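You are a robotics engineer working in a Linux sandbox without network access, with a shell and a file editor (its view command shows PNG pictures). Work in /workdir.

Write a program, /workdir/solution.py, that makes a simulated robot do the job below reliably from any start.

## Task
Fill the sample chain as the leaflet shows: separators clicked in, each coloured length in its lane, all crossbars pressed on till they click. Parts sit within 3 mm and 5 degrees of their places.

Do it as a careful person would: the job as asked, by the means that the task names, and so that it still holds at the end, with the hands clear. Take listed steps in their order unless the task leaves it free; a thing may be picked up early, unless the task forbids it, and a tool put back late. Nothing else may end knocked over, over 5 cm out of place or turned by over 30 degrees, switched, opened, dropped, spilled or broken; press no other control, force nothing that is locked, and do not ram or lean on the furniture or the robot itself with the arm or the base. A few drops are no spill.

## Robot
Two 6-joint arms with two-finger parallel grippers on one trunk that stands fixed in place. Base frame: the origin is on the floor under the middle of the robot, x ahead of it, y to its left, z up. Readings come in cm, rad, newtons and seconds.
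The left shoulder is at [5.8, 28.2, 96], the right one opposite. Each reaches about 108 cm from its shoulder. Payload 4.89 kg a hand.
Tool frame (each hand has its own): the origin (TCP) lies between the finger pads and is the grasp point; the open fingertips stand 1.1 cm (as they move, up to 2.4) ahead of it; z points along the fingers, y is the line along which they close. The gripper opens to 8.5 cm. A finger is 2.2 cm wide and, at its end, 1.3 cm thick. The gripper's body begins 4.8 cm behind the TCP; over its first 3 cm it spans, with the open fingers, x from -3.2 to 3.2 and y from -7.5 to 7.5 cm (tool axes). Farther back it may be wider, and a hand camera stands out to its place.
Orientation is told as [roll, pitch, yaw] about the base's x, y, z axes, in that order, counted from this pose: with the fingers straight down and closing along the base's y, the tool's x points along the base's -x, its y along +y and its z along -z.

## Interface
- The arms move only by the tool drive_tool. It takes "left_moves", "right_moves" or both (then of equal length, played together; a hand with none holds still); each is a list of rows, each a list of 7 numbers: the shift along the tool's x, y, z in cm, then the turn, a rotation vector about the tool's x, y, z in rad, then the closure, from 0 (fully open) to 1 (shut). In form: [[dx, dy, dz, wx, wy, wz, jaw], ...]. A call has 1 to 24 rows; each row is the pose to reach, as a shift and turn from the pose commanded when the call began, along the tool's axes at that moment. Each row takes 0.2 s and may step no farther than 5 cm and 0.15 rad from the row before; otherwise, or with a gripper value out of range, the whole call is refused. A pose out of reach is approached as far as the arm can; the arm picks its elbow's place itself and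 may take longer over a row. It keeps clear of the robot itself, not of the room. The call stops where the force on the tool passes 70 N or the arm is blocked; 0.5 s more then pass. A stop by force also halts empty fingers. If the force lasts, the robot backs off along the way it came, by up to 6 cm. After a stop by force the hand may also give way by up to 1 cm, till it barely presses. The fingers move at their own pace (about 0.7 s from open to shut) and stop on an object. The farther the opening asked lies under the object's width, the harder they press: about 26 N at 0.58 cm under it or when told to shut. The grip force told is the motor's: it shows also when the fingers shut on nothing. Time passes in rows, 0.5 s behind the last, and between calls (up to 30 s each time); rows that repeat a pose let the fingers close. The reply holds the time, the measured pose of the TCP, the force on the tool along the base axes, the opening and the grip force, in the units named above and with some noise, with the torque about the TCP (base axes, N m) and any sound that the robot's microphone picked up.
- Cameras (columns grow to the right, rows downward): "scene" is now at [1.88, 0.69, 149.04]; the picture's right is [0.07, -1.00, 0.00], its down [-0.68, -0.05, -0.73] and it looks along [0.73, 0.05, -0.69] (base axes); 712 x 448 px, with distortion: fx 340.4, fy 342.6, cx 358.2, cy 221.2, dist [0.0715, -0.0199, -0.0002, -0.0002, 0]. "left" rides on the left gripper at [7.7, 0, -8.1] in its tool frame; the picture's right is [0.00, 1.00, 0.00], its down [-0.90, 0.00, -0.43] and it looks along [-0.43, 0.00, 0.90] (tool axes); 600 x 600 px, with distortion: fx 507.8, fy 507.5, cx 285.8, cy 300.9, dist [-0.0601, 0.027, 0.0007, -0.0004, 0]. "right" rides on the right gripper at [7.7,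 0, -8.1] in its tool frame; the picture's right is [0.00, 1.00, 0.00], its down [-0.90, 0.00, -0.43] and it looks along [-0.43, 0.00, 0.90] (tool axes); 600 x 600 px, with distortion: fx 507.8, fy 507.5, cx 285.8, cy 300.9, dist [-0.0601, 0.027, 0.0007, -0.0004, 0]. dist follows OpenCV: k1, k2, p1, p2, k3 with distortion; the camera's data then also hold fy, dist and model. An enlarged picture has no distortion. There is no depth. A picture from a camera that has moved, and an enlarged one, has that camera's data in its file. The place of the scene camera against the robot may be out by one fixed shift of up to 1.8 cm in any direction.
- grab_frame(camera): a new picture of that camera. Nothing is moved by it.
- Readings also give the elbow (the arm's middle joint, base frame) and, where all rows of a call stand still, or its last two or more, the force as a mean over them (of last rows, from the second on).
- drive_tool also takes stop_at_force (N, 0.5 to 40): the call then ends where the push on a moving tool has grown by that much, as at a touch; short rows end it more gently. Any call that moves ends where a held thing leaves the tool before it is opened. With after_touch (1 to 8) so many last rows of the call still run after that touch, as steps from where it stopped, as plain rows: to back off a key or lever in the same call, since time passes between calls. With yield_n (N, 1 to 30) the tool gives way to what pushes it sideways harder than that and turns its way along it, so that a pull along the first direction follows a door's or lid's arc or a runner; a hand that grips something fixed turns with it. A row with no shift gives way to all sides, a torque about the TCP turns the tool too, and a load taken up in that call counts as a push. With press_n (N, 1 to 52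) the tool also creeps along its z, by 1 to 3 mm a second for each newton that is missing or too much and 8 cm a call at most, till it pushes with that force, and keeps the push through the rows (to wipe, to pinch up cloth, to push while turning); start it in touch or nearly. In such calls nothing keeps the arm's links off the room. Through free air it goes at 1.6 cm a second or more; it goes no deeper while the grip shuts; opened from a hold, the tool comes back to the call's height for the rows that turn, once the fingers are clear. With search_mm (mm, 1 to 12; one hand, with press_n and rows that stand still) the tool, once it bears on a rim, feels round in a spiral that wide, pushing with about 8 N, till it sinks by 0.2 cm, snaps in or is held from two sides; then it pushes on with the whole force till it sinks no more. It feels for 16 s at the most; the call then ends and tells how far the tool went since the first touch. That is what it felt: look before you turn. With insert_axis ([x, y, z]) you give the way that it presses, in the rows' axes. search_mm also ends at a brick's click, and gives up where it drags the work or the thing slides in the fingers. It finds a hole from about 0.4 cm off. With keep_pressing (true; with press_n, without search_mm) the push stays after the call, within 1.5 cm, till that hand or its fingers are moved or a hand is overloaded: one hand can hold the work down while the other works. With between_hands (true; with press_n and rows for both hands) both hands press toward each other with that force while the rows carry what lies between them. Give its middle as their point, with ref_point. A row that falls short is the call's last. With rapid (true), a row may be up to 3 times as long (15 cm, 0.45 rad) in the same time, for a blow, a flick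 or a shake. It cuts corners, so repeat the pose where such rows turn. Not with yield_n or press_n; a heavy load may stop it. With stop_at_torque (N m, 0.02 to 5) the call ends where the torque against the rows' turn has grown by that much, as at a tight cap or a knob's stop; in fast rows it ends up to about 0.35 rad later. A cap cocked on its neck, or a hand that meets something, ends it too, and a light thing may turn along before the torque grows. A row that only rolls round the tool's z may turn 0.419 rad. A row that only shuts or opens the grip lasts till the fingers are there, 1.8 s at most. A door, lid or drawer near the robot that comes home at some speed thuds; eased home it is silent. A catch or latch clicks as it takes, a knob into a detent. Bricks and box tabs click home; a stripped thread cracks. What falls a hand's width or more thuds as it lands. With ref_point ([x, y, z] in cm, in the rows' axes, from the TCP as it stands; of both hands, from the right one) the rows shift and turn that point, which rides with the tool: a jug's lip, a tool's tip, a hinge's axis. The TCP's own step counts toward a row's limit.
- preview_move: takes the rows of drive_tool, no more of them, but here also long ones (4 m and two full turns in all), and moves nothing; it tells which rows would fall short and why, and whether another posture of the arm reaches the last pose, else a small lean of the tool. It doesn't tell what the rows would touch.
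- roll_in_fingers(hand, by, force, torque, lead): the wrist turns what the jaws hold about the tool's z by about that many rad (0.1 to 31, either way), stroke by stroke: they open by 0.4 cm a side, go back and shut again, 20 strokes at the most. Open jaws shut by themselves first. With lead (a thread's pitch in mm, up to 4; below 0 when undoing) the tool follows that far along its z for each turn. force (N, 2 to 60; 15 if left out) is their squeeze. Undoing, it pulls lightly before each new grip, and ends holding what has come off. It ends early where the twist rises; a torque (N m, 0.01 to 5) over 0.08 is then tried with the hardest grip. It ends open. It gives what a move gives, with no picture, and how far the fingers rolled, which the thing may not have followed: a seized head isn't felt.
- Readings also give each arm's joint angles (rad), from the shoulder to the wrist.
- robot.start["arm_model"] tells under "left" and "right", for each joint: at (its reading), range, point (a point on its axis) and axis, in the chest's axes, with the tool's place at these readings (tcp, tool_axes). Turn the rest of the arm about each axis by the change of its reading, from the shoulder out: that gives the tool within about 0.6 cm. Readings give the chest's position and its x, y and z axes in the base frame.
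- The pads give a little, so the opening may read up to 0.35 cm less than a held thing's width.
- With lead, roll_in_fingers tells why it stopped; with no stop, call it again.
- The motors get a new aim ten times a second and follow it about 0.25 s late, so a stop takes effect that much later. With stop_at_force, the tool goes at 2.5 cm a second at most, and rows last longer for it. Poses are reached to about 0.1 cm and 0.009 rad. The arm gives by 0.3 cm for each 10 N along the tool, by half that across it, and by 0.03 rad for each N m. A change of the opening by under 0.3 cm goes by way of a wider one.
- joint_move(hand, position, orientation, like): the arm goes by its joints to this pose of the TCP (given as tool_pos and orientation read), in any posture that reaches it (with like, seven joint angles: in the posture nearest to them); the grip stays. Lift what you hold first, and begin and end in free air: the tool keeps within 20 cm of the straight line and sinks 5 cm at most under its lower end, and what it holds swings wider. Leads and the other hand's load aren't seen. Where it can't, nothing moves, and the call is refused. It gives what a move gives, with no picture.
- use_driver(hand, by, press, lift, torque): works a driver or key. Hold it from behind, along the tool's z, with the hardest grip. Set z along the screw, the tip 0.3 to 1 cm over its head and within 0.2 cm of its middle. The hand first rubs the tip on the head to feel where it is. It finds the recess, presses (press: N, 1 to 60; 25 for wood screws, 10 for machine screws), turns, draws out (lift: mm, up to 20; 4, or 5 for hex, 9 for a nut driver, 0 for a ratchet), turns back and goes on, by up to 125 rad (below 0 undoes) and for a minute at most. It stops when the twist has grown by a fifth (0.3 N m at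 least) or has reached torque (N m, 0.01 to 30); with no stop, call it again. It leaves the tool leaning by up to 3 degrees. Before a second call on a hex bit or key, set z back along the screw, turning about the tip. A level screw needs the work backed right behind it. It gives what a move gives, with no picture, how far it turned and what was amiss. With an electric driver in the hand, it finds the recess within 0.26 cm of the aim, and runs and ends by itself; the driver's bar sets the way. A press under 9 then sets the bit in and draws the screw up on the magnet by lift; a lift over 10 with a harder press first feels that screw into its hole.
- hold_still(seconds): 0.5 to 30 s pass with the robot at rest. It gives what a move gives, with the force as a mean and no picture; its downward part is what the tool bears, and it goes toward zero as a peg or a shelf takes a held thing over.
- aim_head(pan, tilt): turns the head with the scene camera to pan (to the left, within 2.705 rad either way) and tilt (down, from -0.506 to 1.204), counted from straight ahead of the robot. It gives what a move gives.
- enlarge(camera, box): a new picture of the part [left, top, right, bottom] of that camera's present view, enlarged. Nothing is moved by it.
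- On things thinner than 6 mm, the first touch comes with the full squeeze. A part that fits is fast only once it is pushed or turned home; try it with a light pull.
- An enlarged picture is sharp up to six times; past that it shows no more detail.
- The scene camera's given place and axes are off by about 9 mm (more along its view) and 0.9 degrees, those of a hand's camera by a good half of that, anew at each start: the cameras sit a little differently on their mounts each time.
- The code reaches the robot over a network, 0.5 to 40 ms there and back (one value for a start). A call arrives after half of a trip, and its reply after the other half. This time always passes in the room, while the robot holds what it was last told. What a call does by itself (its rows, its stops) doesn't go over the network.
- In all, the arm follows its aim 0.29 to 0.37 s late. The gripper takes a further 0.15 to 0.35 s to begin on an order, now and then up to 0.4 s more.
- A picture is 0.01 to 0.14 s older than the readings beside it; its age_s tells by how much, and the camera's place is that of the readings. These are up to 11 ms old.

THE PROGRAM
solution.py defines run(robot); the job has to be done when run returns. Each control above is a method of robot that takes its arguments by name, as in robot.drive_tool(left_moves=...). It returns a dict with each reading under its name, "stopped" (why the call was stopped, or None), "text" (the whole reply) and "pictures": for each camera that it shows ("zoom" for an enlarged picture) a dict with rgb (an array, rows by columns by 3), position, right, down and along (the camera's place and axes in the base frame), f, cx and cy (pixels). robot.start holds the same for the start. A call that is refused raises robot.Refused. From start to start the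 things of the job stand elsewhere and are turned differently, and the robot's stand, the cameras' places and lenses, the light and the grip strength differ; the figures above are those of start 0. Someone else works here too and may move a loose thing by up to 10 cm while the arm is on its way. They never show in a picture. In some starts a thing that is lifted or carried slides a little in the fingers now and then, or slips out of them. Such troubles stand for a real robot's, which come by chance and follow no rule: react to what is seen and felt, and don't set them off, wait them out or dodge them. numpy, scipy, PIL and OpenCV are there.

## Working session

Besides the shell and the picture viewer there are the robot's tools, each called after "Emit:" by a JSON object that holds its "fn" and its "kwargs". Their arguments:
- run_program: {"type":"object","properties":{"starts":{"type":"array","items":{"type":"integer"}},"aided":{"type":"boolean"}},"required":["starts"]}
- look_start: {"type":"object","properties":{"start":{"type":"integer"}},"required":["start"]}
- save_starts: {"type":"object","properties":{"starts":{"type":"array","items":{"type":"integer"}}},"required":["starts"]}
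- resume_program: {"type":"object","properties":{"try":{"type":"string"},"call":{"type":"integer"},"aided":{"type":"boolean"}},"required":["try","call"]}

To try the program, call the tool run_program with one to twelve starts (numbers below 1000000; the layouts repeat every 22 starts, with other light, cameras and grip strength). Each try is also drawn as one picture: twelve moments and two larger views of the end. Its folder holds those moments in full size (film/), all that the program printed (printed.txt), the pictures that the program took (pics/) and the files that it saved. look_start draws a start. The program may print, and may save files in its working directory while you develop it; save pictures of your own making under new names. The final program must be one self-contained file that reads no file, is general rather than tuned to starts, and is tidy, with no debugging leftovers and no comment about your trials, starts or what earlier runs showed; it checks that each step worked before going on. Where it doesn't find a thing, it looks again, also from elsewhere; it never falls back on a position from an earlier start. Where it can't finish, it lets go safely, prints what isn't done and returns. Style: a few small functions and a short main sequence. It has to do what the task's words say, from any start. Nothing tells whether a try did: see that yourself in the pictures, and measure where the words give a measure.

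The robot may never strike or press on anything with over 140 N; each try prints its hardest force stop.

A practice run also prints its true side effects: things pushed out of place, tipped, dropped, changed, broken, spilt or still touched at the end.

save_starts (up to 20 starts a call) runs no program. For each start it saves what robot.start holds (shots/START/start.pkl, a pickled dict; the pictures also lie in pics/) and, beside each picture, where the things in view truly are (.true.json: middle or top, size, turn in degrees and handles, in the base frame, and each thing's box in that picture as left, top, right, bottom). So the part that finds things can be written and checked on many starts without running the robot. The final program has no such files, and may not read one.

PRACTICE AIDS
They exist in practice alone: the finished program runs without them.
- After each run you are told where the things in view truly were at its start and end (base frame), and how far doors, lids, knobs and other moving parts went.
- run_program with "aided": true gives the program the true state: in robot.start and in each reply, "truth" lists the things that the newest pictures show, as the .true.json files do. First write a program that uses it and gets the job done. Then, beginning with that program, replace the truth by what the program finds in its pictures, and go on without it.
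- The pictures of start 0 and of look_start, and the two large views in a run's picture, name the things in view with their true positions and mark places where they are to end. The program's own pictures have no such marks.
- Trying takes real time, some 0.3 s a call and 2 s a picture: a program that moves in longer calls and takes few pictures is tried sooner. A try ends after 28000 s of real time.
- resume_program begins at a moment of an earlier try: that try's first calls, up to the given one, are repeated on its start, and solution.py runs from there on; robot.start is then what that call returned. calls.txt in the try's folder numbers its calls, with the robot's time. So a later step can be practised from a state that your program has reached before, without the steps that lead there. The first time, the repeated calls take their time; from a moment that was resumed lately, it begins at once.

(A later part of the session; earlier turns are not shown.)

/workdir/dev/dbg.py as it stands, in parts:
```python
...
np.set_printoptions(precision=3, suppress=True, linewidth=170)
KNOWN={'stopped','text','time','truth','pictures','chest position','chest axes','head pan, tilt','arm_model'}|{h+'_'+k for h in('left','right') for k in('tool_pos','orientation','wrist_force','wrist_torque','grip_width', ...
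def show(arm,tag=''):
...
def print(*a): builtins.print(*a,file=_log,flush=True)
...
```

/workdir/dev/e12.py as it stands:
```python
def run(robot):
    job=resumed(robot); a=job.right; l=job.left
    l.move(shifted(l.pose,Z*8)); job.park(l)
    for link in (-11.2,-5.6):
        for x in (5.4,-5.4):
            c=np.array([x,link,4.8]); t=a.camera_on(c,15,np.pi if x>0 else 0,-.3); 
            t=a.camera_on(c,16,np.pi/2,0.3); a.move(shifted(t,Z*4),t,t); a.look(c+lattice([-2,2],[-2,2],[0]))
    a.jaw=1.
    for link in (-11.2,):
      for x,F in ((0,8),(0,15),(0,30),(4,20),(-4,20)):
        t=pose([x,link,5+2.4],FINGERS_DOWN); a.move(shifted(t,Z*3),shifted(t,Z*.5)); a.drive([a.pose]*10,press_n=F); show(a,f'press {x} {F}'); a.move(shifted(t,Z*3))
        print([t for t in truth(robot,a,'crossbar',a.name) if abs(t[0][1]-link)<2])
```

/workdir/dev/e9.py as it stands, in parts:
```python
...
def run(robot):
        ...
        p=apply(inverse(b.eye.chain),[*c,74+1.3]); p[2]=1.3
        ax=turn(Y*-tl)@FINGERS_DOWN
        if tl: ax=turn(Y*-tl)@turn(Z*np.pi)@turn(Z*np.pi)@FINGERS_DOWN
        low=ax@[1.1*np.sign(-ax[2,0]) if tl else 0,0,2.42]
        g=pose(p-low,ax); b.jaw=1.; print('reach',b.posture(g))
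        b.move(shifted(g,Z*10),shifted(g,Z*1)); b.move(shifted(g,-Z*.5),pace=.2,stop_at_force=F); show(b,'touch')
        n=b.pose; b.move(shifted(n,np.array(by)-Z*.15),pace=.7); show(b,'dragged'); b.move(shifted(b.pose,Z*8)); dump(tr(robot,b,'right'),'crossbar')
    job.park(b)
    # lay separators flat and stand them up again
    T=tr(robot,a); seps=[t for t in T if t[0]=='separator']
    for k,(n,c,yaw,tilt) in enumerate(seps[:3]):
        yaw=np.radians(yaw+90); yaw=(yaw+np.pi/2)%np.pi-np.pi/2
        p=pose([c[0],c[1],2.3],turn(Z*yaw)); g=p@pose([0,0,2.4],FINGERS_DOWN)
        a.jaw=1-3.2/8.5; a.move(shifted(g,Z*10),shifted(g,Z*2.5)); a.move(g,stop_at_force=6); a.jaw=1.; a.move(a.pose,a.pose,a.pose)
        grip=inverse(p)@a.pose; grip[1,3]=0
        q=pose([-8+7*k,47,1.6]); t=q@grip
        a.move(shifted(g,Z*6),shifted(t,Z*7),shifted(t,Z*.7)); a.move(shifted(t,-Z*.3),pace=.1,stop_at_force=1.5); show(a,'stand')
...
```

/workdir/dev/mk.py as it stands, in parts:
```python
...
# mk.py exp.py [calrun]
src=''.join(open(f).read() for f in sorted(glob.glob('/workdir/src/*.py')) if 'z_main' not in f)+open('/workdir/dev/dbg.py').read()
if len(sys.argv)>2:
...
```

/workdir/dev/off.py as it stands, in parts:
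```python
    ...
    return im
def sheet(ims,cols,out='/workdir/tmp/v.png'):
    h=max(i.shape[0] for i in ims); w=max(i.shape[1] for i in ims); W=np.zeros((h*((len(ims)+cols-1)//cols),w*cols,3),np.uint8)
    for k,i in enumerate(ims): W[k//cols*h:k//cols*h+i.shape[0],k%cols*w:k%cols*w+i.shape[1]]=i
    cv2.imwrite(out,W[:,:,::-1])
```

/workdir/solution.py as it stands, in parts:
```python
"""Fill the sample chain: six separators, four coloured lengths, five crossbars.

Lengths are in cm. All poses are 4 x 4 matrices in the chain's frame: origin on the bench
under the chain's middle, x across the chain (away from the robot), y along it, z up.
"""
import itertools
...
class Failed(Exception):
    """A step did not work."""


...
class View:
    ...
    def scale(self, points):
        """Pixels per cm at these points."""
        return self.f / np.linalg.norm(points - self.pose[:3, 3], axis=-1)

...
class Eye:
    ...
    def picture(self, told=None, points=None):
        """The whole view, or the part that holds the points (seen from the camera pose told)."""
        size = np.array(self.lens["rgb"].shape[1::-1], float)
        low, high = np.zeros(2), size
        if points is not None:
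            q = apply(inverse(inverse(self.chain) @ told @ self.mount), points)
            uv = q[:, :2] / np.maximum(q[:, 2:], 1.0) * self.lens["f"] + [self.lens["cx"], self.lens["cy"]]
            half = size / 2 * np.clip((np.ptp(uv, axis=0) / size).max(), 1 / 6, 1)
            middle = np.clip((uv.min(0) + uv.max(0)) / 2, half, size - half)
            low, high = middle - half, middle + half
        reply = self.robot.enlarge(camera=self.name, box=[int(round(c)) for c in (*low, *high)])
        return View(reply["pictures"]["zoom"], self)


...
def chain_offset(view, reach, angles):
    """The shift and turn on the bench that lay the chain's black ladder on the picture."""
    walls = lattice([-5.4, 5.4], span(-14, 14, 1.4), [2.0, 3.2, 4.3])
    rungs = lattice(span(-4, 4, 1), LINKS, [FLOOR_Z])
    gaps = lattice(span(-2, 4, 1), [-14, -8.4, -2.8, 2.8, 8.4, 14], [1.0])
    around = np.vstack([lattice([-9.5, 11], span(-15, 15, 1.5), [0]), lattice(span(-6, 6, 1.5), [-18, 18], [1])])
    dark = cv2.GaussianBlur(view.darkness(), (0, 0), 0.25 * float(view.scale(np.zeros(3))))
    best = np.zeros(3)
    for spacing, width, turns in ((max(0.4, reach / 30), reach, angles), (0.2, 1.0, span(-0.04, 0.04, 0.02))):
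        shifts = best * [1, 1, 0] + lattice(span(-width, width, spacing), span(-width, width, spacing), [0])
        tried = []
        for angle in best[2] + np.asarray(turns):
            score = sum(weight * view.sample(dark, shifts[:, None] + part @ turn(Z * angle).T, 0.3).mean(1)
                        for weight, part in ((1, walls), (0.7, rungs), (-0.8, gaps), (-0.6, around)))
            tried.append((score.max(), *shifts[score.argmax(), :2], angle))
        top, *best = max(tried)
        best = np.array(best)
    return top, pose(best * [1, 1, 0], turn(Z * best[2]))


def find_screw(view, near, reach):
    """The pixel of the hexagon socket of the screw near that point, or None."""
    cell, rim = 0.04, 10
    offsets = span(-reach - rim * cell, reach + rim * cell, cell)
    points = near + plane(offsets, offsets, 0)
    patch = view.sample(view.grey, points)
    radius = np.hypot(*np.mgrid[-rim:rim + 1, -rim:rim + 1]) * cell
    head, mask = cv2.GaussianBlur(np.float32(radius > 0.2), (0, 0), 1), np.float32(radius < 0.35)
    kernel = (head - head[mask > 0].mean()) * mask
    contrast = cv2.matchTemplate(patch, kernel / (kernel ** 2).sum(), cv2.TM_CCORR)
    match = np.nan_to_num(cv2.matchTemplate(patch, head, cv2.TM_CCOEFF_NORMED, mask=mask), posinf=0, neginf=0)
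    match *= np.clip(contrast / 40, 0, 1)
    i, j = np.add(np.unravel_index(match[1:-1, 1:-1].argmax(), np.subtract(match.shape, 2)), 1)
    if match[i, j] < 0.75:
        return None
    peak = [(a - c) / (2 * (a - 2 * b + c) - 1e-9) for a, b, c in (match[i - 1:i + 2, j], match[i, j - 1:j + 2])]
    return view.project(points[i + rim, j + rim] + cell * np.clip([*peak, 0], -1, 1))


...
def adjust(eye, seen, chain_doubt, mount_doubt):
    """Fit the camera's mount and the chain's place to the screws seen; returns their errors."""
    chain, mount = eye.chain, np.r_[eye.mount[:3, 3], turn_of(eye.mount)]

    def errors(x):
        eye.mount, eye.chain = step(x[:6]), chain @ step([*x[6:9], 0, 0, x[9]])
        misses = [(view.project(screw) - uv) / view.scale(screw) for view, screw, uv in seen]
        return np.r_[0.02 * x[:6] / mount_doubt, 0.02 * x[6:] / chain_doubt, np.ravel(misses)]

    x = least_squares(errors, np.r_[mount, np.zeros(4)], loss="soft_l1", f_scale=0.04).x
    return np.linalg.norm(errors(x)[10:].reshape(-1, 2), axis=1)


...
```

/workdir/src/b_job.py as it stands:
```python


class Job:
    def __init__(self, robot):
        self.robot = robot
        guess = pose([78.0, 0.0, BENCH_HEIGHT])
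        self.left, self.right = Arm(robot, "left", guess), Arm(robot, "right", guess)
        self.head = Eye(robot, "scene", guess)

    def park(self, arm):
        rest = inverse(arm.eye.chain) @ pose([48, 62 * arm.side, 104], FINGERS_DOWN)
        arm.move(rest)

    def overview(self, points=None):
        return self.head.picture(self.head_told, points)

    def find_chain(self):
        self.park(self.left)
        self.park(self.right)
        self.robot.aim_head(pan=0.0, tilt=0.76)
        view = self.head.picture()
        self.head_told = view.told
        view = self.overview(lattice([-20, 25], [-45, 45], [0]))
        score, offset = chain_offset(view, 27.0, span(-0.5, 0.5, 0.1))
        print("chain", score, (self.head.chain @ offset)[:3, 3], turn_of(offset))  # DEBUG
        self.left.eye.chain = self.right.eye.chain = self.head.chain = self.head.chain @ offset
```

```bash
cd /workdir && cp -r src dev/src_v0 && cat > src/a_core.py <<'E'
"""Fill the sample chain: six separators, four coloured lengths, five crossbars.

Lengths are in cm. All poses are 4 x 4 matrices in the chain's frame: origin on the bench
under the chain's middle, x across the chain (away from the robot), y along it, z up.
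"""
import functools
import itertools
from dataclasses import dataclass

import cv2
import numpy as np
from scipy.optimize import least_squares
from scipy.spatial.transform import Rotation

X, Y, Z = np.eye(3)
BENCH_HEIGHT = 74.0
FINGERS_DOWN = np.diag([-1.0, 1.0, -1.0, 1.0])
FULL_OPENING = 8.5
SAFE_Z = 6.5

FLOOR_Z, WALL_Z = 1.6, 5.0
LINKS = (-11.2, -5.6, 0.0, 5.6, 11.2)
SCREWS = np.array([[sx * x, sy * y, z] for x, y, z in ((6.9, 11.2, 2.5), (6.8, 17.3, 1.5))
                   for sx in (-1, 1) for sy in (-1, 1)])


class Failed(Exception):
    """A step did not work."""


# ---------------------------------------------------------------- geometry

def unit(v):
    return np.asarray(v, float) / (np.linalg.norm(v, axis=-1, keepdims=True) + 1e-12)


def dot(a, b):
    return np.sum(a * b, axis=-1)


def pose(place=(0, 0, 0), axes=np.eye(3)):
    result = np.zeros(np.broadcast_shapes(np.shape(place)[:-1], np.shape(axes)[:-2]) + (4, 4))
    result[..., :3, :3], result[..., :3, 3], result[..., 3, 3] = axes, place, 1
    return result


def slide(direction, by=1.0):
    return pose(np.multiply.outer(by, direction))


def spin(axis, by=1.0):
    return pose(axes=Rotation.from_rotvec(np.multiply.outer(by, axis)).as_matrix())


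def step(six):
    """The pose of a shift and a rotation vector."""
    return slide(six[:3]) @ spin(six[3:])


def step_of(p):
    return np.r_[p[:3, 3], Rotation.from_matrix(p[:3, :3]).as_rotvec()]


def angle_between(a, b):
    return np.arccos(np.clip((np.sum(a[..., :3, :3] * b[..., :3, :3], axis=(-1, -2)) - 1) / 2, -1, 1))


inverse = np.linalg.inv


def apply(p, points):
    """The points moved by a pose, or by each of many poses."""
    return np.asarray(points, float) @ np.swapaxes(p[..., :3, :3], -1, -2) + (p[:, None] if p.ndim > 2 else p)[..., :3, 3]


def span(low, high, spacing):
    return np.linspace(low, high, int(np.ceil(abs(high - low) / spacing - 1e-6)) + 1)


def lattice(*values):
    return np.stack(np.meshgrid(*values, indexing="ij"), -1).reshape(-1, len(values)).astype(float)


def plane(xs, ys, z):
    return lattice(xs, ys, [z]).reshape(len(xs), len(ys), 3)


CAMERA = slide([7.7, 0.0, -8.1]) @ spin(Y, -0.447) @ spin(Z, np.pi / 2)
E
cat > src/b_things.py <<'E'


# ---------------------------------------------------------------- the things on the bench

def boxes(*sizes):
    """Boxes given as (middle x, middle y, length in x, length in y, bottom, top)."""
    return np.array([[[x - a / 2, y - b / 2, low], [x + a / 2, y + b / 2, high]] for x, y, a, b, low, high in sizes])


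def skin(shape, spacing):
    """Points all over the boxes' faces."""
    grids = [(lattice(*(span(a, b, spacing) for a, b in box.T)), box) for box in shape]
    return np.vstack([grid[np.isclose(grid[:, None], box).any((1, 2))] for grid, box in grids])


def ray_entry(box, origins, directions):
    """How far each ray goes till it enters the box; inf where it misses."""
    hits = (box - origins[..., None, :]) / (directions[..., None, :] + 1e-9)
    near, far = hits.min(-2).max(-1), hits.max(-2).min(-1)
    return np.where((near < far) & (far > 0), near, np.inf)


@dataclass(eq=False)
class Kind:
    """The form and colour of a thing. A part's x runs along it, and it is gripped across its y."""
    name: str
    colour: str
    shape: np.ndarray
    round: bool = False

    @functools.cached_property
    def points(self):
        return skin(self.shape, 0.4)


@dataclass(eq=False)
class Thing:
    kind: Kind
    at: np.ndarray

    @property
    def place(self):
        return self.at[:3, 3]

    @property
    def points(self):
        return apply(self.at, self.kind.points)


CHAIN = Kind("chain", "dark", boxes(*[(side * 5.4, 0, 0.8, 32, 1.0, WALL_Z) for side in (-1, 1)],
                                    *[(0, link, 10, 2.4, 1.0, FLOOR_Z) for link in LINKS]))
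PLATE = Kind("plate", "pale", boxes((0, 0, 15.8, 36.8, 0, 1.0), *[(x, y, 0.9, 0.9, 1.0, z) for x, y, z in SCREWS],
                                    *[(x, y, 2.2, 2.4, 1.0, 2.0) for x, y, z in SCREWS[:4]]))
LEAFLET = Kind("leaflet", "pale", boxes((47, 0, 30, 54, 0, 8), (48.5, 0, 27, 54, 8, 16), (50, 0, 24, 54, 16, 34)))
SOCKETS = lattice([-4.5, 0, 4.5], [-2.8, 2.8], [3.9])
STAND = Kind("stand", "blue", boxes((0, 0, 14, 11, 0, 0.4), *[(x, y, 1.3, 2.4, 0.4, 1.2) for x, y, z in SOCKETS]))
TRAY = Kind("tray", "yellow", boxes((0, 0, 22.4, 10, 0, 0.4), *[(0, y, 22.4, 0.8, 0.4, 1.8) for y in (-3.2, 3.2)]))
RACK = Kind("rack", "yellow", boxes((0, 0, 24, 14.4, 0, 0.4), *[(x, 0, 2, 14.4, 0.4, 2.3) for x in (-11, 11)]))
SEPARATOR = Kind("separator", "pale", boxes((0, 0, 0.4, 2.0, -2.5, 0), (0, 0, 0.7, 2.2, -2.7, -2.5),
                                            (0, 0, 0.4, 1.4, -3.2, -2.7)))
BAR = Kind("crossbar", "dark", boxes((0, 0, 11.6, 2.0, -0.6, 0), *[(x, 0, 0.36, 1.4, -1.3, -0.6) for x in (-4.8, 4.8)]))

SLOTS = [slide([x, y, 4.3]) for y in (-5.6, 5.6) for x in (2.6, 0, -2.6)]
NOTCHES = [slide([0, link, WALL_Z]) for link in LINKS]
LANES = {Kind(f"{colour} length", colour, boxes((0, 0, 34, size, -size / 2, size / 2)), round=True):
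         slide([x, 0, FLOOR_Z + size / 2]) @ spin(Z, np.pi / 2)
         for colour, size, x in (("blue", 1.2, -1.3), ("grey", 1.4, 1.3), ("orange", 1.6, -3.9), ("green", 1.2, 3.9))}
FIXED = [Thing(kind, np.eye(4)) for kind in (CHAIN, PLATE, LEAFLET)]


def fingertip(opening):
    """How far the fingertips stand ahead of the TCP."""
    return np.sqrt(5.75 ** 2 - (opening / 2 - 0.57) ** 2) - 3.33


@functools.cache
def hand(opening):
    """The gripper as a kind of thing, in the tool's frame."""
    tip, half = fingertip(opening), opening / 2
    fingers = [(0, side * (half + 0.65), 2.2, 1.3, tip - 3.9, tip) for side in (-1, 1)]
    knuckles = [(0, side * (half + 1.55), 3.0, 3.1, tip - 6.0, tip - 4.1) for side in (-1, 1)]
    body = [(0, 0, 4, 15.6, -7.5, -3.4), (-0.8, 0, 9.4, 9, -12, -7.5), (7.8, 0, 4.2, 2.8, -12, -7.4)]
    kind = Kind("hand", "dark", boxes(*fingers, *knuckles, *body))
    kind.points = np.vstack([skin(kind.shape[:2], 0.45), skin(kind.shape[2:], 1.6)])
    return kind


class Relief:
    """The height of whatever stands on the bench, cell by cell."""

    CELL, CORNER = 0.1, np.array([-30.0, -85.0])

    def __init__(self, things):
        self.heights = np.zeros((800, 1700), np.float32)
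        for thing in things:
            back = inverse(thing.at)
            for box in thing.kind.shape:
                corners = self.cells(apply(thing.at, lattice(*box.T)))
                rows, columns = np.ix_(*map(np.arange, corners.min(0), corners.max(0) + 1))
                sky = plane(*(self.CORNER[k] + self.CELL * c.ravel() for k, c in enumerate((rows, columns))), 50.0)
                tops = 50.0 - ray_entry(box, apply(back, sky), -back[:3, 2])
                self.heights[rows, columns] = np.maximum(self.heights[rows, columns], tops)
        self.widened = functools.cache(self.widened)

    def cells(self, points):
        index = np.rint((points[..., :2] - self.CORNER) / self.CELL).astype(int)
        return np.clip(index, 0, np.subtract(self.heights.shape, 1))

    def widened(self, margin):
        size = 2 * int(round(margin / self.CELL)) + 1
        return cv2.dilate(self.heights, cv2.getStructuringElement(cv2.MORPH_ELLIPSE, (size, size)))

    def gap(self, points, margin):
        """How far the points stay above everything within the margin of them."""
        index = self.cells(points)
        return (points[..., 2] - self.widened(margin)[index[..., 0], index[..., 1]]).min(-1)
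E
cat > src/c_pictures.py <<'E'


# ---------------------------------------------------------------- pictures

HUES = {"orange": (20, 11), "yellow": (46, 14), "green": (120, 40), "blue": (218, 25)}


def ramp(values, zero, one):
    return np.clip((values - zero) / (one - zero), 0, 1).astype(np.float32)


class View:
    """An undistorted picture with the pose of its camera, and the hand if that shows in it."""

    def __init__(self, picture, eye, own=()):
        rgb = np.float32(picture["rgb"])
        self.grey = rgb.mean(2)
        self.colours = cv2.GaussianBlur(rgb, (0, 0), 0.8) / (np.percentile(rgb.max(2), 80) * eye.tint)
        self.f, self.centre = picture["f"], np.array([picture["cx"], picture["cy"]])
        axes = np.column_stack([picture["right"], picture["down"], picture["along"]])
        self.told = pose(picture["position"], Rotation.from_matrix(axes).as_matrix())
        self.eye, self.own = eye, list(own)
        self.likeness = functools.cache(self.likeness)

    @property
    def pose(self):
        return inverse(self.eye.chain) @ self.told @ self.eye.mount

    def project(self, points):
        q = apply(inverse(self.pose), points)
        return q[..., :2] / np.maximum(q[..., 2:], 1e-3) * self.f + self.centre

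    def scale(self, points):
        """Pixels per cm at these points."""
        return self.f / np.linalg.norm(points - self.pose[:3, 3], axis=-1)

    def sample(self, image, points, outside=0.0):
        uv = self.project(points).astype(np.float32)
        flat = uv.reshape(-1, 2)
        flat = np.resize(flat, (-(-len(flat) // 512), 512, 2))
        got = cv2.remap(image, flat, None, cv2.INTER_LINEAR, borderValue=(outside,) * 4)
        count = uv.size // 2
        return got.reshape((-1,) + image.shape[2:])[:count].reshape(uv.shape[:-1] + image.shape[2:])

    def likeness(self, colour):
        """1 where the picture has this colour, 0 where it hasn't."""
        hue, saturation, value = cv2.split(cv2.cvtColor(self.colours, cv2.COLOR_RGB2HSV))
        if colour in HUES:
            middle, width = HUES[colour]
            return ramp(abs(hue - middle), width * 1.2, width * 0.8) * ramp(saturation, 0.3, 0.45) * ramp(value, 0.1, 0.2)
        plain = ramp(saturation * value, 0.24, 0.14)
        if colour == "dark":
            return plain * ramp(value, 0.62, 0.46)
        return plain * ramp(value, 0.2, 0.32) * (ramp(value, 0.8, 0.66) if colour == "grey" else 1)

    def clear_of(self, things, margin=0.2):
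        """1 in the parts of the picture that neither these things nor the hand take up."""
        mask = np.ones_like(self.grey)
        for thing in [*things, *self.own]:
            for box in thing.kind.shape + [[-margin], [margin]]:
                corners = apply(thing.at, lattice(*box.T))
                if apply(inverse(self.pose), corners)[:, 2].min() > 1:
                    cv2.fillConvexPoly(mask, cv2.convexHull(np.int32(np.rint(self.project(corners)))), 0)
        return mask


class Eye:
    """A camera, with what has been learnt about its mount, its colour cast and the chain's place."""

    def __init__(self, robot, name, chain):
        self.robot, self.name, self.chain, self.mount = robot, name, chain, np.eye(4)
        self.lens, self.tint = robot.start["pictures"][name], np.ones(3, np.float32)

    def picture(self, told=None, points=None, own=()):
        """The whole view, or the part that holds the points (seen from the camera pose told)."""
        size = np.array(self.lens["rgb"].shape[1::-1], float)
        low, high = np.zeros(2), size
        if points is not None:
            q = apply(inverse(inverse(self.chain) @ told @ self.mount), points)
            uv = q[:, :2] / np.maximum(q[:, 2:], 1.0) * self.lens["f"] + [self.lens["cx"], self.lens["cy"]]
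            half = size / 2 * np.clip((np.ptp(uv, axis=0) / size).max(), 1 / 6, 1)
            middle = np.clip((uv.min(0) + uv.max(0)) / 2, half, size - half)
            low, high = middle - half, middle + half
        reply = self.robot.enlarge(camera=self.name, box=[int(round(c)) for c in (*low, *high)])
        return View(reply["pictures"]["zoom"], self, own)

    def balance(self, view):
        """Take the colour cast from the bare bench."""
        bench = view.colours[(view.likeness("pale") > 0.9) & (view.colours.max(2) > 0.75)]
        tint = np.median(bench, axis=0) * self.tint if len(bench) else self.tint
        self.tint = tint / tint.max()


def locate(kind, views, height, known=(), area=((-14, 36), (-66, 60))):
    """Yield the likeliest flat-lying poses of such a thing at that height, each with its score up to 1."""
    low, high = kind.shape[0]
    half = (high - low)[:2] / 2
    cell = float(np.clip(half.min() / 4, 0.25, 0.5))
    grid = plane(*(np.arange(a - half[0], b + half[0], cell) for a, b in area), height)
    masks = [view.clear_of(known) for view in views]
    seen = np.maximum(1, sum(view.sample(mask, grid) for view, mask in zip(views, masks)))
    evidence = sum(view.sample(mask * (2 * view.likeness(kind.colour) - 1), grid) for view, mask in zip(views, masks)) / seen
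    reach = int(np.hypot(*half + 1.5) / cell)
    offsets = plane(*[np.arange(-reach, reach + 1) * cell] * 2, 0)
    yaws, scores = np.arange(0, np.pi, min(0.08, 0.4 / half[0])), []
    for yaw in yaws:
        outside = (abs(apply(spin(Z, -yaw), offsets)[..., :2]) - half).max(-1)
        inner, rim = ramp(outside, 0, -cell), np.float32((outside > 0.5) & (outside < 1.3))
        scores.append(cv2.filter2D(evidence, -1, (inner / inner.sum() - rim / rim.sum()) / 2, borderType=cv2.BORDER_CONSTANT))
    scores = np.array(scores)
    while scores.max() > 0:
        k, i, j = np.unravel_index(scores.argmax(), scores.shape)
        at = slide(grid[i, j]) @ spin(Z, yaws[k])
        yield float(scores[k, i, j]), at
        scores[:, (abs(apply(inverse(at), grid)[..., :2]) < half + [1.5, 1.0]).all(-1)] = 0


def outline(kind, camera):
    """Points on the thing's outline as seen from the camera (both in its frame), with their outward normals."""
    points, tangents, middles = [], [], []
    if kind.round:
        length, radius, _ = kind.shape[0, 1]
        facing = unit(camera * [0, 1, 1])
        across = np.cross(facing, X)
        for side in (-1, 1):
            rim = facing * radius * np.sign(length - side * camera[0])
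            points += [X * x + side * radius * across for x in span(-length, length, 0.5)]
            tangents += [X] * (len(points) - len(tangents))
            points += [side * length * X + rim + across * radius * share for share in span(-0.25, 0.25, 0.05)]
            tangents += [across] * (len(points) - len(tangents))
        middles = np.array(points) * [0.9, 0, 0]
    for box in () if kind.round else kind.shape:
        shows = (camera - box) * [[-1], [1]] > 0
        for a, first, second in itertools.product(range(3), (0, 1), (0, 1)):
            b, c = (a + 1) % 3, (a + 2) % 3
            if shows[first, b] != shows[second, c]:
                for share in span(0, 1, max(0.03, 0.15 / np.ptp(box[:, a])))[1:-1]:
                    points.append(box[0] + np.ptp(box, axis=0) * np.roll([share, first, second], a))
                    tangents.append(np.eye(3)[a])
                    middles.append(box.mean(0))
    points = np.array(points)
    normals = unit(np.cross(tangents, points - camera))
    return points, normals * np.sign(dot(normals, points - middles))[:, None]


def edges_near(thing, view, reach, mask):
    """For each point of the outline: how far outward the picture has an edge, and how clear that is."""
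    points, normals = outline(thing.kind, apply(inverse(thing.at), view.pose[:3, 3]))
    shown = view.sample(mask, apply(thing.at, points)) > 0.9
    points, normals = points[shown], normals[shown]
    if not shown.any():
        return points, normals, np.zeros(0), np.zeros(0)
    offsets = np.linspace(-reach, reach, 31)
    pixel = max(1.2 / float(view.scale(thing.place)), reach / 20)

    def along(image, by):
        return view.sample(image, apply(thing.at, points[:, None] + (offsets[:, None] + by) * normals[:, None]))

    strength = np.linalg.norm(along(view.colours, pixel) - along(view.colours, -pixel), axis=-1) * along(mask, 2 * pixel)
    if thing.kind.colour != "pale":
        like = view.likeness(thing.kind.colour)
        strength *= np.clip(along(like, -2.5 * pixel) - along(like, 2.5 * pixel), 0.05, 1) * along(mask, -2 * pixel)
    best = (strength * np.exp(-(offsets / reach) ** 2)).argmax(1)
    peak = strength * (abs(np.arange(31) - best[:, None]) <= 2)
    return points, normals, peak ** 2 @ offsets / (dot(peak, peak) + 1e-9), ramp(peak.max(1), 0.02, 0.12)


def fit(thing, views, doubt, reach=1.0, hiding=()):
    """Move the thing till its outline lies on edges in the pictures; returns the share that does."""
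    start, prior = thing.at, np.diag((0.1 / np.asarray(doubt, float)) ** 2)
    masks = [view.clear_of(hiding) for view in views]
    finest = max(0.12, 2.5 / min(float(view.scale(thing.place)) for view in views))
    for reach in np.maximum(reach * np.array([1, 1, 0.6, 0.35, 0.2, 0.1, 0]), finest):
        found = [edges_near(thing, view, reach, mask) for view, mask in zip(views, masks)]
        points, normals, gaps, clear = map(np.concatenate, zip(*found))
        rows, change = np.hstack([normals, np.cross(points, normals)]), np.zeros(6)
        for _ in range(5):
            weighted = rows.T * clear / (1 + (4 * (gaps - rows @ change) / reach) ** 2)
            change = np.linalg.solve(weighted @ rows + prior, weighted @ gaps - prior @ step_of(inverse(start) @ thing.at))
        thing.at = thing.at @ step(change)
    return float(clear @ (abs(gaps - rows @ change) < finest / 2) / max(len(clear), 40))
E
cat > src/d_arms.py <<'E'


# ---------------------------------------------------------------- arms

class Arm:
    """One arm with its gripper and its camera."""

    OFFSET, WRIST, HAND, REACH = 13.4, 10.0, 24.2, 80.8

    def __init__(self, robot, name, chain, readings):
        self.robot, self.name, self.readings = robot, name, readings
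        self.side = 1 if name == "left" else -1
        self.eye = Eye(robot, name, chain)
        self.opening, self.load = FULL_OPENING, None
        self.foot = np.add(robot.start["chest position"], [6.0, 42.0 * self.side, 0.0])

    def reading(self, key):
        return np.array(self.readings[f"{self.name}_{key}"], float)

    @property
    def pose(self):
        turned = pose(self.reading("tool_pos"), Rotation.from_euler("xyz", self.reading("orientation")).as_matrix())
        return inverse(self.eye.chain) @ turned @ FINGERS_DOWN

    @property
    def base(self):
        return apply(inverse(self.eye.chain), self.foot)

    def wrist(self, place, z):
        """How far the arm is stretched, and the tool's x axis at zero roll of the wrist."""
        centre = place - self.HAND * z - self.base
        aside = np.arcsin(np.minimum(1.0, self.OFFSET / np.hypot(centre[..., 0], centre[..., 1])))
        heading = np.arctan2(centre[..., 1], centre[..., 0]) + self.side * aside
        ahead = np.stack([np.cos(heading), np.sin(heading), 0 * heading], -1)
        link = unit(np.cross(z, np.cross(Z, ahead)))
        joint = centre - self.WRIST * link
        return np.hypot(dot(joint, ahead), joint[..., 2]), -link

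    def posture(self, tool):
        stretch, x = self.wrist(tool[..., :3, 3], tool[..., :3, 2])
        return stretch, np.arctan2(dot(x, tool[..., :3, 1]), dot(x, tool[..., :3, 0]))

    def strain(self, tool):
        """How awkward the pose is for the arm; inf if it is out of reach."""
        stretch, roll = self.posture(tool)
        lean = np.arccos(np.clip(-tool[..., 2, 2], -1, 1))
        cost = 3 * lean ** 2 + 0.15 * np.maximum(stretch - self.REACH + 4, 0) + 0.03 * roll ** 2
        return np.where((stretch > 35) & (stretch < self.REACH) & (abs(roll) < 2.9) & (lean < 0.9), cost, np.inf)

    def between(self, a, b, share):
        """The pose on the way from a to b, with the wrist kept within its range."""
        place = a[:3, 3] + share * (b[:3, 3] - a[:3, 3])
        if angle_between(a, b) < 0.5 and abs(self.posture(a)[1] - self.posture(b)[1]) < 1.5:
            return pose(place, (a @ spin(step_of(inverse(a) @ b)[3:], share))[:3, :3])
        z = unit(a[:3, 2] + share * (b[:3, 2] - a[:3, 2]))
        roll = (1 - share) * self.posture(a)[1] + share * self.posture(b)[1]
        x = apply(spin(z, -roll), self.wrist(place, z)[1])
        return pose(place, np.column_stack([x, np.cross(z, x), z]))

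    def path(self, a, b, pace):
        """Poses from a to b in steps that a row may take."""
        least = max(np.linalg.norm(b[:3, 3] - a[:3, 3]) / pace, angle_between(a, b) / 0.12, 1)
        for count in itertools.count(int(np.ceil(least))):
            poses = np.array([self.between(a, b, k / count) for k in range(count + 1)])
            if angle_between(poses[1:], poses[:-1]).max() < 0.12:
                return list(poses[1:])

    def drive(self, poses, **options):
        """Play the poses as rows; returns why the arm stopped, if it did."""
        start = inverse(self.pose)
        rows = [[*step_of(start @ p).tolist(), 1 - self.opening / FULL_OPENING] for p in poses]
        self.readings.update(heard=None)
        self.readings.update(self.robot.drive_tool(**{f"{self.name}_moves": rows}, **options))
        return self.readings["stopped"]

    def move(self, *goals, pace=4.0, **options):
        """Go through the goals in turn; returns why the arm stopped, if it did."""
        poses = [self.pose]
        for goal in goals:
            poses += self.path(poses[-1], goal, pace)
        for chunk in np.array_split(np.array(poses[1:]), -(-(len(poses) - 1) // 18)):
            if self.drive(chunk, **options):
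                return self.readings["stopped"]
        return None

    def settle(self, goal):
        """Take out what a long move leaves over."""
        for _ in range(3):
            if np.linalg.norm(self.pose[:3, 3] - goal[:3, 3]) < 0.03 and angle_between(self.pose, goal) < 0.005:
                return
            self.move(goal)

    def look(self, points=None):
        own = Thing(hand(round(float(self.reading("grip_width")), 1)), self.pose)
        return self.eye.picture(self.eye.chain @ self.pose @ CAMERA, points, [own])
E
cat > src/e_chain.py <<'E'


# ---------------------------------------------------------------- finding the chain

def chain_offset(view, reach, angles):
    """The shift and turn on the bench that lay the chain's black ladder on the picture."""
    walls = lattice([-5.4, 5.4], span(-14, 14, 1.4), [2.0, 3.2, 4.3])
    rungs = lattice(span(-4, 4, 1), LINKS, [FLOOR_Z])
    gaps = lattice(span(-2, 4, 1), [-14, -8.4, -2.8, 2.8, 8.4, 14], [1.0])
    around = np.vstack([lattice([-9.5, 11], span(-15, 15, 1.5), [0]), lattice(span(-6, 6, 1.5), [-18, 18], [1])])
    dark = cv2.GaussianBlur(view.likeness("dark"), (0, 0), 0.25 * float(view.scale(np.zeros(3))))
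    best = np.zeros(3)
    for spacing, width, turns in ((max(0.4, reach / 30), reach, angles), (0.2, 1.0, span(-0.04, 0.04, 0.02))):
        shifts = best * [1, 1, 0] + lattice(span(-width, width, spacing), span(-width, width, spacing), [0])
        tried = []
        for angle in best[2] + np.asarray(turns):
            score = sum(weight * view.sample(dark, shifts[:, None] + apply(spin(Z, angle), part), 0.3).mean(1)
                        for weight, part in ((1, walls), (0.7, rungs), (-0.8, gaps), (-0.6, around)))
            tried.append((score.max(), *shifts[score.argmax(), :2], angle))
        top, *best = max(tried)
        best = np.array(best)
    return top, slide(best * [1, 1, 0]) @ spin(Z, best[2])


def find_screw(view, near, reach):
    """The pixel of the hexagon socket of the screw near that point, or None."""
    cell, rim = 0.04, 10
    offsets = np.arange(-int(reach / cell) - rim, int(reach / cell) + rim + 1) * cell
    points = near + plane(offsets, offsets, 0)
    patch = view.sample(view.grey, points)
    radius = np.hypot(*np.mgrid[-rim:rim + 1, -rim:rim + 1]) * cell
    head, mask = cv2.GaussianBlur(np.float32(radius > 0.2), (0, 0), 1), np.float32(radius < 0.35)
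    kernel = (head - head[mask > 0].mean()) * mask
    contrast = cv2.matchTemplate(patch, kernel / (kernel ** 2).sum(), cv2.TM_CCORR)
    match = np.nan_to_num(cv2.matchTemplate(patch, head, cv2.TM_CCOEFF_NORMED, mask=mask), posinf=0, neginf=0)
    match *= np.clip(contrast / 40, 0, 1)
    i, j = np.add(np.unravel_index(match[1:-1, 1:-1].argmax(), np.subtract(match.shape, 2)), 1)
    if match[i, j] < 0.75:
        return None
    peak = [(a - c) / (2 * (a - 2 * b + c) - 1e-9) for a, b, c in (match[i - 1:i + 2, j], match[i, j - 1:j + 2])]
    return view.project(points[i + rim, j + rim] + cell * np.clip([*peak, 0], -1, 1))


def sightings(view, offset, reach):
    found = [(view, screw, find_screw(view, apply(offset, screw), reach)) for screw in SCREWS]
    return [item for item in found if item[2] is not None]


def adjust(eye, seen, chain_doubt, mount_doubt):
    """Fit the camera's mount and the chain's place to the screws seen; returns their errors."""
    chain, mount = eye.chain, step_of(eye.mount)

    def errors(x):
        eye.mount, eye.chain = step(x[:6]), chain @ step([*x[6:9], 0, 0, x[9]])
        misses = [(view.project(screw) - uv) / view.scale(screw) for view, screw, uv in seen]
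        return np.r_[0.02 * x[:6] / mount_doubt, 0.02 * x[6:] / chain_doubt, np.ravel(misses)]

    x = least_squares(errors, np.r_[mount, np.zeros(4)], loss="soft_l1", f_scale=0.04).x
    return np.linalg.norm(errors(x)[10:].reshape(-1, 2), axis=1)


def calibrate_head(view, chain):
    """Fit the scene camera's mount to the chain's place as the hands have found it."""
    eye = view.eye
    seen = sightings(view, chain_offset(view, 2.0, [0.0])[1], 0.8)
    eye.mount, eye.chain = inverse(view.told) @ chain @ inverse(eye.chain) @ view.told @ eye.mount, chain
    if len(seen) >= 4:
        return adjust(eye, seen, np.full(4, 1e-3), np.array([1, 1, 1.5, 0.015, 0.015, 0.015]))
E
rm src/b_job.py
cat > dev/vw.py <<'E'
import pickle,glob,sys,types,time
exec(compile(''.join(open(f).read() for f in sorted(glob.glob('/workdir/src/*.py')) if 'z_main' not in f),'src','exec'))
np.set_printoptions(precision=3, suppress=True, linewidth=170)
class E_(Eye):
    def __init__(s,n,c,m): s.name,s.chain,s.mount,s.tint=n,c,m,np.ones(3,np.float32)
class Lazy(dict):
    def __getitem__(s,k):
        v=dict.__getitem__(s,k)
        if callable(v): v=s[k]=v()
        return v
def mkview(d,eye,own=()):
    v=View(d,eye,own); v.rgb=d['rgb']; return v
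def load(run,head=True):
    log,cal=pickle.load(open(f'/workdir/runs/{run}/views.pkl','rb'))
    eyes={n:E_(n,*v[:2]) for n,v in cal.items()}
    raw={tag:(d,cam) for tag,d,cam in log}
    eyes['scene']=E_('scene',eyes['left'].chain,np.eye(4))
    for tag in ('o_cab','bar1_2','green_0'):
        d,cam=raw[tag]; eyes[cam].balance(View(d,eyes[cam]))
    if head:
        v=View(raw['o_chain'][0],eyes['scene']); eyes['scene'].chain=eyes['scene'].chain@chain_offset(v,5,[-.03,0,.03])[1]
        eyes['scene'].miss=calibrate_head(v,eyes['left'].chain)
    out=Lazy()
    for tag,(d,cam) in raw.items():
        out[tag]=(lambda d=d,cam=cam:mkview(d,eyes[cam])) if isinstance(d,dict) else (d,cam)
    return out,eyes
def sheet(ims,cols,size=None,out='/workdir/tmp/v.png'):
    ims=[np.uint8(np.clip(i*255,0,255)) if i.dtype!=np.uint8 else i for i in ims]
    if size: ims=[cv2.resize(i,None,fx=size/i.shape[1],fy=size/i.shape[1],interpolation=cv2.INTER_AREA if size<i.shape[1] else cv2.INTER_CUBIC) for i in ims]
    h=max(i.shape[0] for i in ims); w=max(i.shape[1] for i in ims); W=np.zeros((h*((len(ims)+cols-1)//cols),w*cols,3),np.uint8)
    for k,i in enumerate(ims): W[k//cols*h:k//cols*h+i.shape[0],k%cols*w:k%cols*w+i.shape[1]]=i if i.ndim==3 else i[...,None]
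    cv2.imwrite(out,W[:,:,::-1])
def lab(im,t):
    im=im.copy(); cv2.putText(im,t,(3,18),0,.7,(255,0,0),2); return im
def ortho(v,frame,xs,ys,z,grid=1):
    im=v.sample(v.rgb,apply(frame,plane(xs,ys,z))).copy()
    for i,x in enumerate(xs):
        if abs(x/grid-round(x/grid))<1e-6: im[i,:8 if round(x)%5 else 20]=(255,0,0); im[i,-8 if round(x)%5 else -20:]=(255,0,0)
    for j,y in enumerate(ys):
        if abs(y/grid-round(y/grid))<1e-6: im[:8 if round(y)%5 else 20,j]=(255,0,0); im[-8 if round(y)%5 else -20:,j]=(255,0,0)
    return im
def fr(t,eye,z0=True):
    c=apply(inverse(eye.chain),t['centre']); c[2]=0 if z0 else t['centre'][2]-74
    return slide(c)@spin(Z,np.radians(t['yaw']))
def draw(v,things,im=None):
    im=v.rgb.copy() if im is None else im
    for t in things:
        p,_=outline(t.kind,apply(inverse(t.at),v.pose[:3,3]))
        for u in v.project(apply(t.at,p)):
            if abs(u).max()<5000: cv2.circle(im,tuple(int(round(c*8)) for c in u),9,(255,0,255),-1,cv2.LINE_AA,3)
    return im
RUNS=[f'011_start{s}' for s in (0,2,3,4,7,8,12,13,14,15,18,19)]
E
cat > tmp/a.py <<'E'
exec(open('/workdir/dev/vw.py').read())
ims=[]
for r in RUNS:
    d,e=load(r); T=d['truth'][0]; t0=time.time()
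    print(r,e['scene'].miss,step_of(e['scene'].mount))
    views=[d['o_cab']]; out=''; things=[]
    for kind in LANES:
        g=locate(kind,views,2.0,FIXED[:1]+FIXED[2:]); s,at=next(g); s2=next(g,(0,))[0]; th=Thing(kind,at); q=fit(th,views,[2,2,.01,.01,.001,.2]); things.append(th)
        t=[t for t in T if kind.colour in t['name']][0]; err=apply(inverse(fr(t,e['left'],False)),th.place)
        out+=f' {kind.colour[:4]} {s:.2f}/{s2:.2f} q{q:.2f} {err[:2].round(1)}'
    for kind,v in ((STAND,'o_stand'),(RACK,'o_cab'),(TRAY,'o_bars')):
        g=locate(kind,[d[v]],.4,FIXED[:1]+FIXED[2:]+things); s,at=next(g); s2=next(g,(0,))[0]; th=Thing(kind,slide(Z,-.4)@at); q=fit(th,[d[v]],[2,2,.01,.001,.001,.2],hiding=FIXED[:1]+things); things.append(th)
        out+=f' {kind.name} {s:.2f}/{s2:.2f} q{q:.2f}'
        if kind is STAND: out+=str((th.place-np.mean([fr(t,e['left'])[:3,3] for t in T if t['name']=='separator'],0))[:2].round(2))
    print(out,round(time.time()-t0,1))
    ims.append(draw(d['o_cab'],things))
sheet(ims,3,533)
E
python3 tmp/a.py
```

```text
Still running in the background as job /tmp/bash_jobs.1000/95cce37e5533 (pid 3281).
```

```bash
cat /tmp/bash_jobs.1000/95cce37e5533/stdout /tmp/bash_jobs.1000/95cce37e5533/stderr; kill -- -$(cat /tmp/bash_jobs.1000/95cce37e5533/pid); cd /workdir; cat > tmp/b.py <<'E'
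import faulthandler; faulthandler.dump_traceback_later(25,exit=True)
exec(open('/workdir/dev/vw.py').read())
t0=time.time(); d,e=load(RUNS[0]); print(time.time()-t0)
k=list(LANES)[0]; g=locate(k,[d['o_cab']],2.0,FIXED[:1]); print(next(g)[0],time.time()-t0)
E
python3 -u tmp/b.py
```

```text
0.6649422645568848Timeout (0:00:25)!
Thread 0x00007f4596cb0780 (most recent call first):
  File "src", line 314 in locate
  File "/workdir/tmp/b.py", line 4 in <module>
```

```bash
cd /workdir; cat src/a* src/b* src/c* | sed -n 314p; cat > tmp/b.py <<'E'
import numpy as np,cv2,time
ev=np.random.rand(340,640).astype(np.float32)
for n in (61,149):
  for dt in (np.float32,np.float64):
    k=np.random.rand(n,n).astype(dt)
    t=time.time(); cv2.filter2D(ev,-1,k,borderType=cv2.BORDER_CONSTANT); print(n,dt,time.time()-t)
    t=time.time(); cv2.matchTemplate(ev,k.astype(np.float32),cv2.TM_CCORR); print(' mt',time.time()-t)
E
timeout 100 python3 -u tmp/b.py
```

```text
    scores = np.array(scores)
61 <class 'numpy.float32'> 0.0714867115020752
 mt 0.0029718875885009766
61 <class 'numpy.float64'> 0.06771063804626465
 mt 0.0050542354583740234
149 <class 'numpy.float32'> 0.0628817081451416
 mt 0.007540225982666016
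149 <class 'numpy.float64'> 0.0379023551940918
 mt 0.007184505462646484
```

```bash
cd /workdir; python3 - <<'E'
s=open('src/c_pictures.py').read()
a=s.index('def locate'); b=s.index('def outline')
s=s[:a]+'''def locate(kind, views, height, known=(), area=((-14, 36), (-66, 60))):
    """Yield the likeliest flat-lying poses of such a thing at that height, each with its score up to 1."""
    half = np.ptp(kind.shape[0], axis=0)[:2] / 2
    cell = 0.3 if half[1] < 2 else 0.5
    rim = int(np.hypot(*half + 1.5) / cell)
    grid = plane(*(np.arange(a - rim * cell, b + rim * cell, cell) for a, b in area), height)
    masks = [view.clear_of(known) for view in views]
    seen = np.maximum(1, sum(view.sample(mask, grid) for view, mask in zip(views, masks)))
    evidence = sum(view.sample(mask * (2 * view.likeness(kind.colour) - 1), grid) for view, mask in zip(views, masks)) / seen
    offsets, grid = plane(*[np.arange(-rim, rim + 1) * cell] * 2, 0), grid[rim:-rim, rim:-rim]
    best, yaws = np.zeros((2, *grid.shape[:2]), np.float32)
    for yaw in np.arange(0, np.pi, min(0.08, 0.5 / half[0])):
        outside = (abs(apply(spin(Z, -yaw), offsets)[..., :2]) - half).max(-1)
        inner, around = ramp(outside, 0, -cell), np.float32((outside > 0.5) & (outside < 1.3))
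        score = cv2.matchTemplate(evidence, (inner / inner.sum() - around / around.sum()) / 2, cv2.TM_CCORR)
        yaws[score > best] = yaw
        best = np.maximum(best, score)
    while best.max() > 0:
        cell = np.unravel_index(best.argmax(), best.shape)
        at = slide(grid[cell]) @ spin(Z, float(yaws[cell]))
        yield float(best[cell]), at
        best[(abs(apply(inverse(at), grid)[..., :2]) < half + [1.5, 1.0]).all(-1)] = 0


'''+s[b:]
open('src/c_pictures.py','w').write(s)
E
timeout 500 python3 -u tmp/a.py
```

```text
011_start0 [0.007 0.007 0.001 0.004 0.004 0.   ] [-0.222 -1.135  2.195  0.    -0.008 -0.012]
 blue 1.00/0.43 q0.94 [0.1 0.3] grey 0.90/0.66 q0.92 [0.1 0.5] oran 0.93/0.39 q0.96 [0.1 0.4] gree 0.95/0.41 q0.95 [0.1 0.2] stand 0.78/0.17 q0.16[0.68 0.1 ] rack 0.28/0.26 q0.04 tray 0.78/0.29 q0.47 4.2
011_start2 [0.002 0.003 0.004 0.002 0.005 0.001] [ 0.173 -1.404  0.096  0.     0.014 -0.01 ]
 blue 1.00/0.44 q0.95 [0.  0.1] grey 0.87/0.64 q0.93 [-0.   0.3] oran 0.50/0.28 q0.87 [-0.2 -0.5] gree 0.99/0.43 q0.94 [0.  0.1] stand 0.71/0.17 q0.31[0.75 0.13] rack 0.44/0.34 q0.54 tray 0.29/0.26 q0.04 5.1
011_start3 [0.003 0.004 0.004 0.003 0.002 0.003] [-1.637 -0.347  0.178 -0.012 -0.006 -0.014]
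 blue 0.94/0.42 q0.95 [-0.   0.3] grey 0.85/0.68 q0.92 [0.  0.4] oran 0.85/0.35 q0.92 [-0.1  0.5] gree 0.96/0.41 q0.92 [-0.   0.1] stand 0.74/0.19 q0.26[0.88 0.21] rack 0.40/0.26 q0.35 tray 0.26/0.25 q0.03 4.8
011_start4 [0.005 0.006 0.002 0.005 0.    0.003] [ 0.212  1.092 -2.223 -0.003 -0.013  0.002]
 blue 0.99/0.43 q0.95 [-0.2  0.1] grey 0.72/0.66 q0.47 [-0.4 -0.6] oran 0.94/0.39 q0.96 [-0.2  0.4] gree 0.98/0.43 q0.95 [-0.2  0.1] stand 0.71/0.25 q0.31[0.71 0.25] rack 0.60/0.27 q0.41 tray 0.27/0.26 q0.01 3.7
011_start7 [0.003 0.005 0.003 0.006 0.002 0.004] [ 0.632  0.716 -0.163 -0.     0.01  -0.004]
 blue 0.96/0.41 q0.94 [-0.   0.1] grey 0.89/0.65 q0.96 [-0.   0.3] oran 0.83/0.36 q0.98 [-0.1  0.3] gree 1.00/0.42 q0.94 [0.  0.1] stand 0.70/0.20 q0.33[-0.56 -0.39] rack 0.34/0.30 q0.50 tray 0.31/0.27 q0.33 3.6
011_start8 [0.001 0.002 0.001 0.001 0.002 0.001] [-0.187  0.354 -0.785  0.001  0.004  0.004]
 blue 0.95/0.46 q0.95 [-0.   0.2] grey 0.89/0.65 q0.95 [-0.1  0.4] oran 0.88/0.38 q0.98 [-0.   0.4] gree 0.93/0.42 q0.94 [-0.1  0.2] stand 0.75/0.17 q0.25[0.85 0.28] rack 0.45/0.27 q0.31 tray 0.27/0.26 q0.01 4.0
011_start12 [0.009 0.006 0.005 0.006 0.006] [-1.806 -0.579  0.046 -0.     0.    -0.005]
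 blue 1.00/0.40 q0.96 [0.1 0.1] grey 0.81/0.58 q0.90 [0.1 0.3] oran 0.79/0.33 q0.91 [0.  0.3] gree 0.90/0.43 q0.94 [0.  0.1] stand 0.79/0.21 q0.19[0.46 0.27] rack 0.47/0.31 q0.33 tray 0.27/0.26 q0.00 3.7
011_start13 [0.002 0.007 0.004 0.016 0.004 0.01 ] [-1.085  0.972  2.445  0.009  0.001  0.012]
 blue 0.98/0.42 q0.95 [-0.1  0.2] grey 0.88/0.68 q0.91 [-0.1  0.4] oran 0.85/0.36 q0.98 [-0.1  0.5] gree 0.99/0.42 q0.95 [-0.1  0.3] stand 0.74/0.24 q0.27[-0.72  0.58] rack 0.44/0.27 q0.39 tray 0.27/0.25 q0.07 3.4
011_start14 None [ 2.715 -0.583  0.615  0.    -0.015 -0.014]
 blue 0.98/0.43 q0.86 [-0.6 -1. ] grey 0.73/0.52 q0.88 [-0.5 -0.6] oran 0.76/0.32 q0.86 [-0.4 -0.6] gree 0.83/0.36 q0.85 [-0.4 -0.7] stand 0.70/0.18 q0.32[-1.91 -0.76] rack 0.29/0.29 q0.02 tray 0.80/0.37 q0.40 3.0
011_start15 [0.003 0.006 0.003 0.004 0.005] [ 1.347  0.788 -1.826  0.008  0.004  0.006]
 blue 0.99/0.44 q0.96 [-0.1  0.1] grey 0.69/0.58 q0.50 [ 12. -37.] oran 0.89/0.39 q0.94 [-0.1  0.3] gree 0.99/0.43 q0.96 [-0.   0.1] stand 0.77/0.22 q0.20[0.44 0.44] rack 0.51/0.31 q0.35 tray 0.28/0.27 q0.05 3.0
011_start18 [0.001 0.002 0.    0.002] [ 0.689 -0.019 -0.325  0.011  0.006 -0.005]
 blue 0.95/0.46 q0.96 [0. 0.] grey 0.78/0.57 q0.95 [0.  0.2] oran 0.74/0.32 q0.58 [ 0.1 -0.9] gree 0.94/0.40 q0.99 [ 0. -0.] stand 0.76/0.17 q0.19[0.17 0.29] rack 0.43/0.25 q0.38 tray 0.26/0.25 q0.00 2.8
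011_start19 [0.002 0.002 0.005 0.006] [ 0.361 -1.16   0.416 -0.01   0.005  0.004]
 blue 0.99/0.44 q0.95 [-0.   0.1] grey 0.86/0.65 q0.86 [0.  0.3] oran 0.82/0.35 q0.93 [-0.   0.3] gree 0.99/0.43 q0.96 [0.  0.1] stand 0.69/0.17 q0.33[0.08 0.09] rack 0.62/0.32 q0.12 tray 0.27/0.25 q0.35 3.2
```

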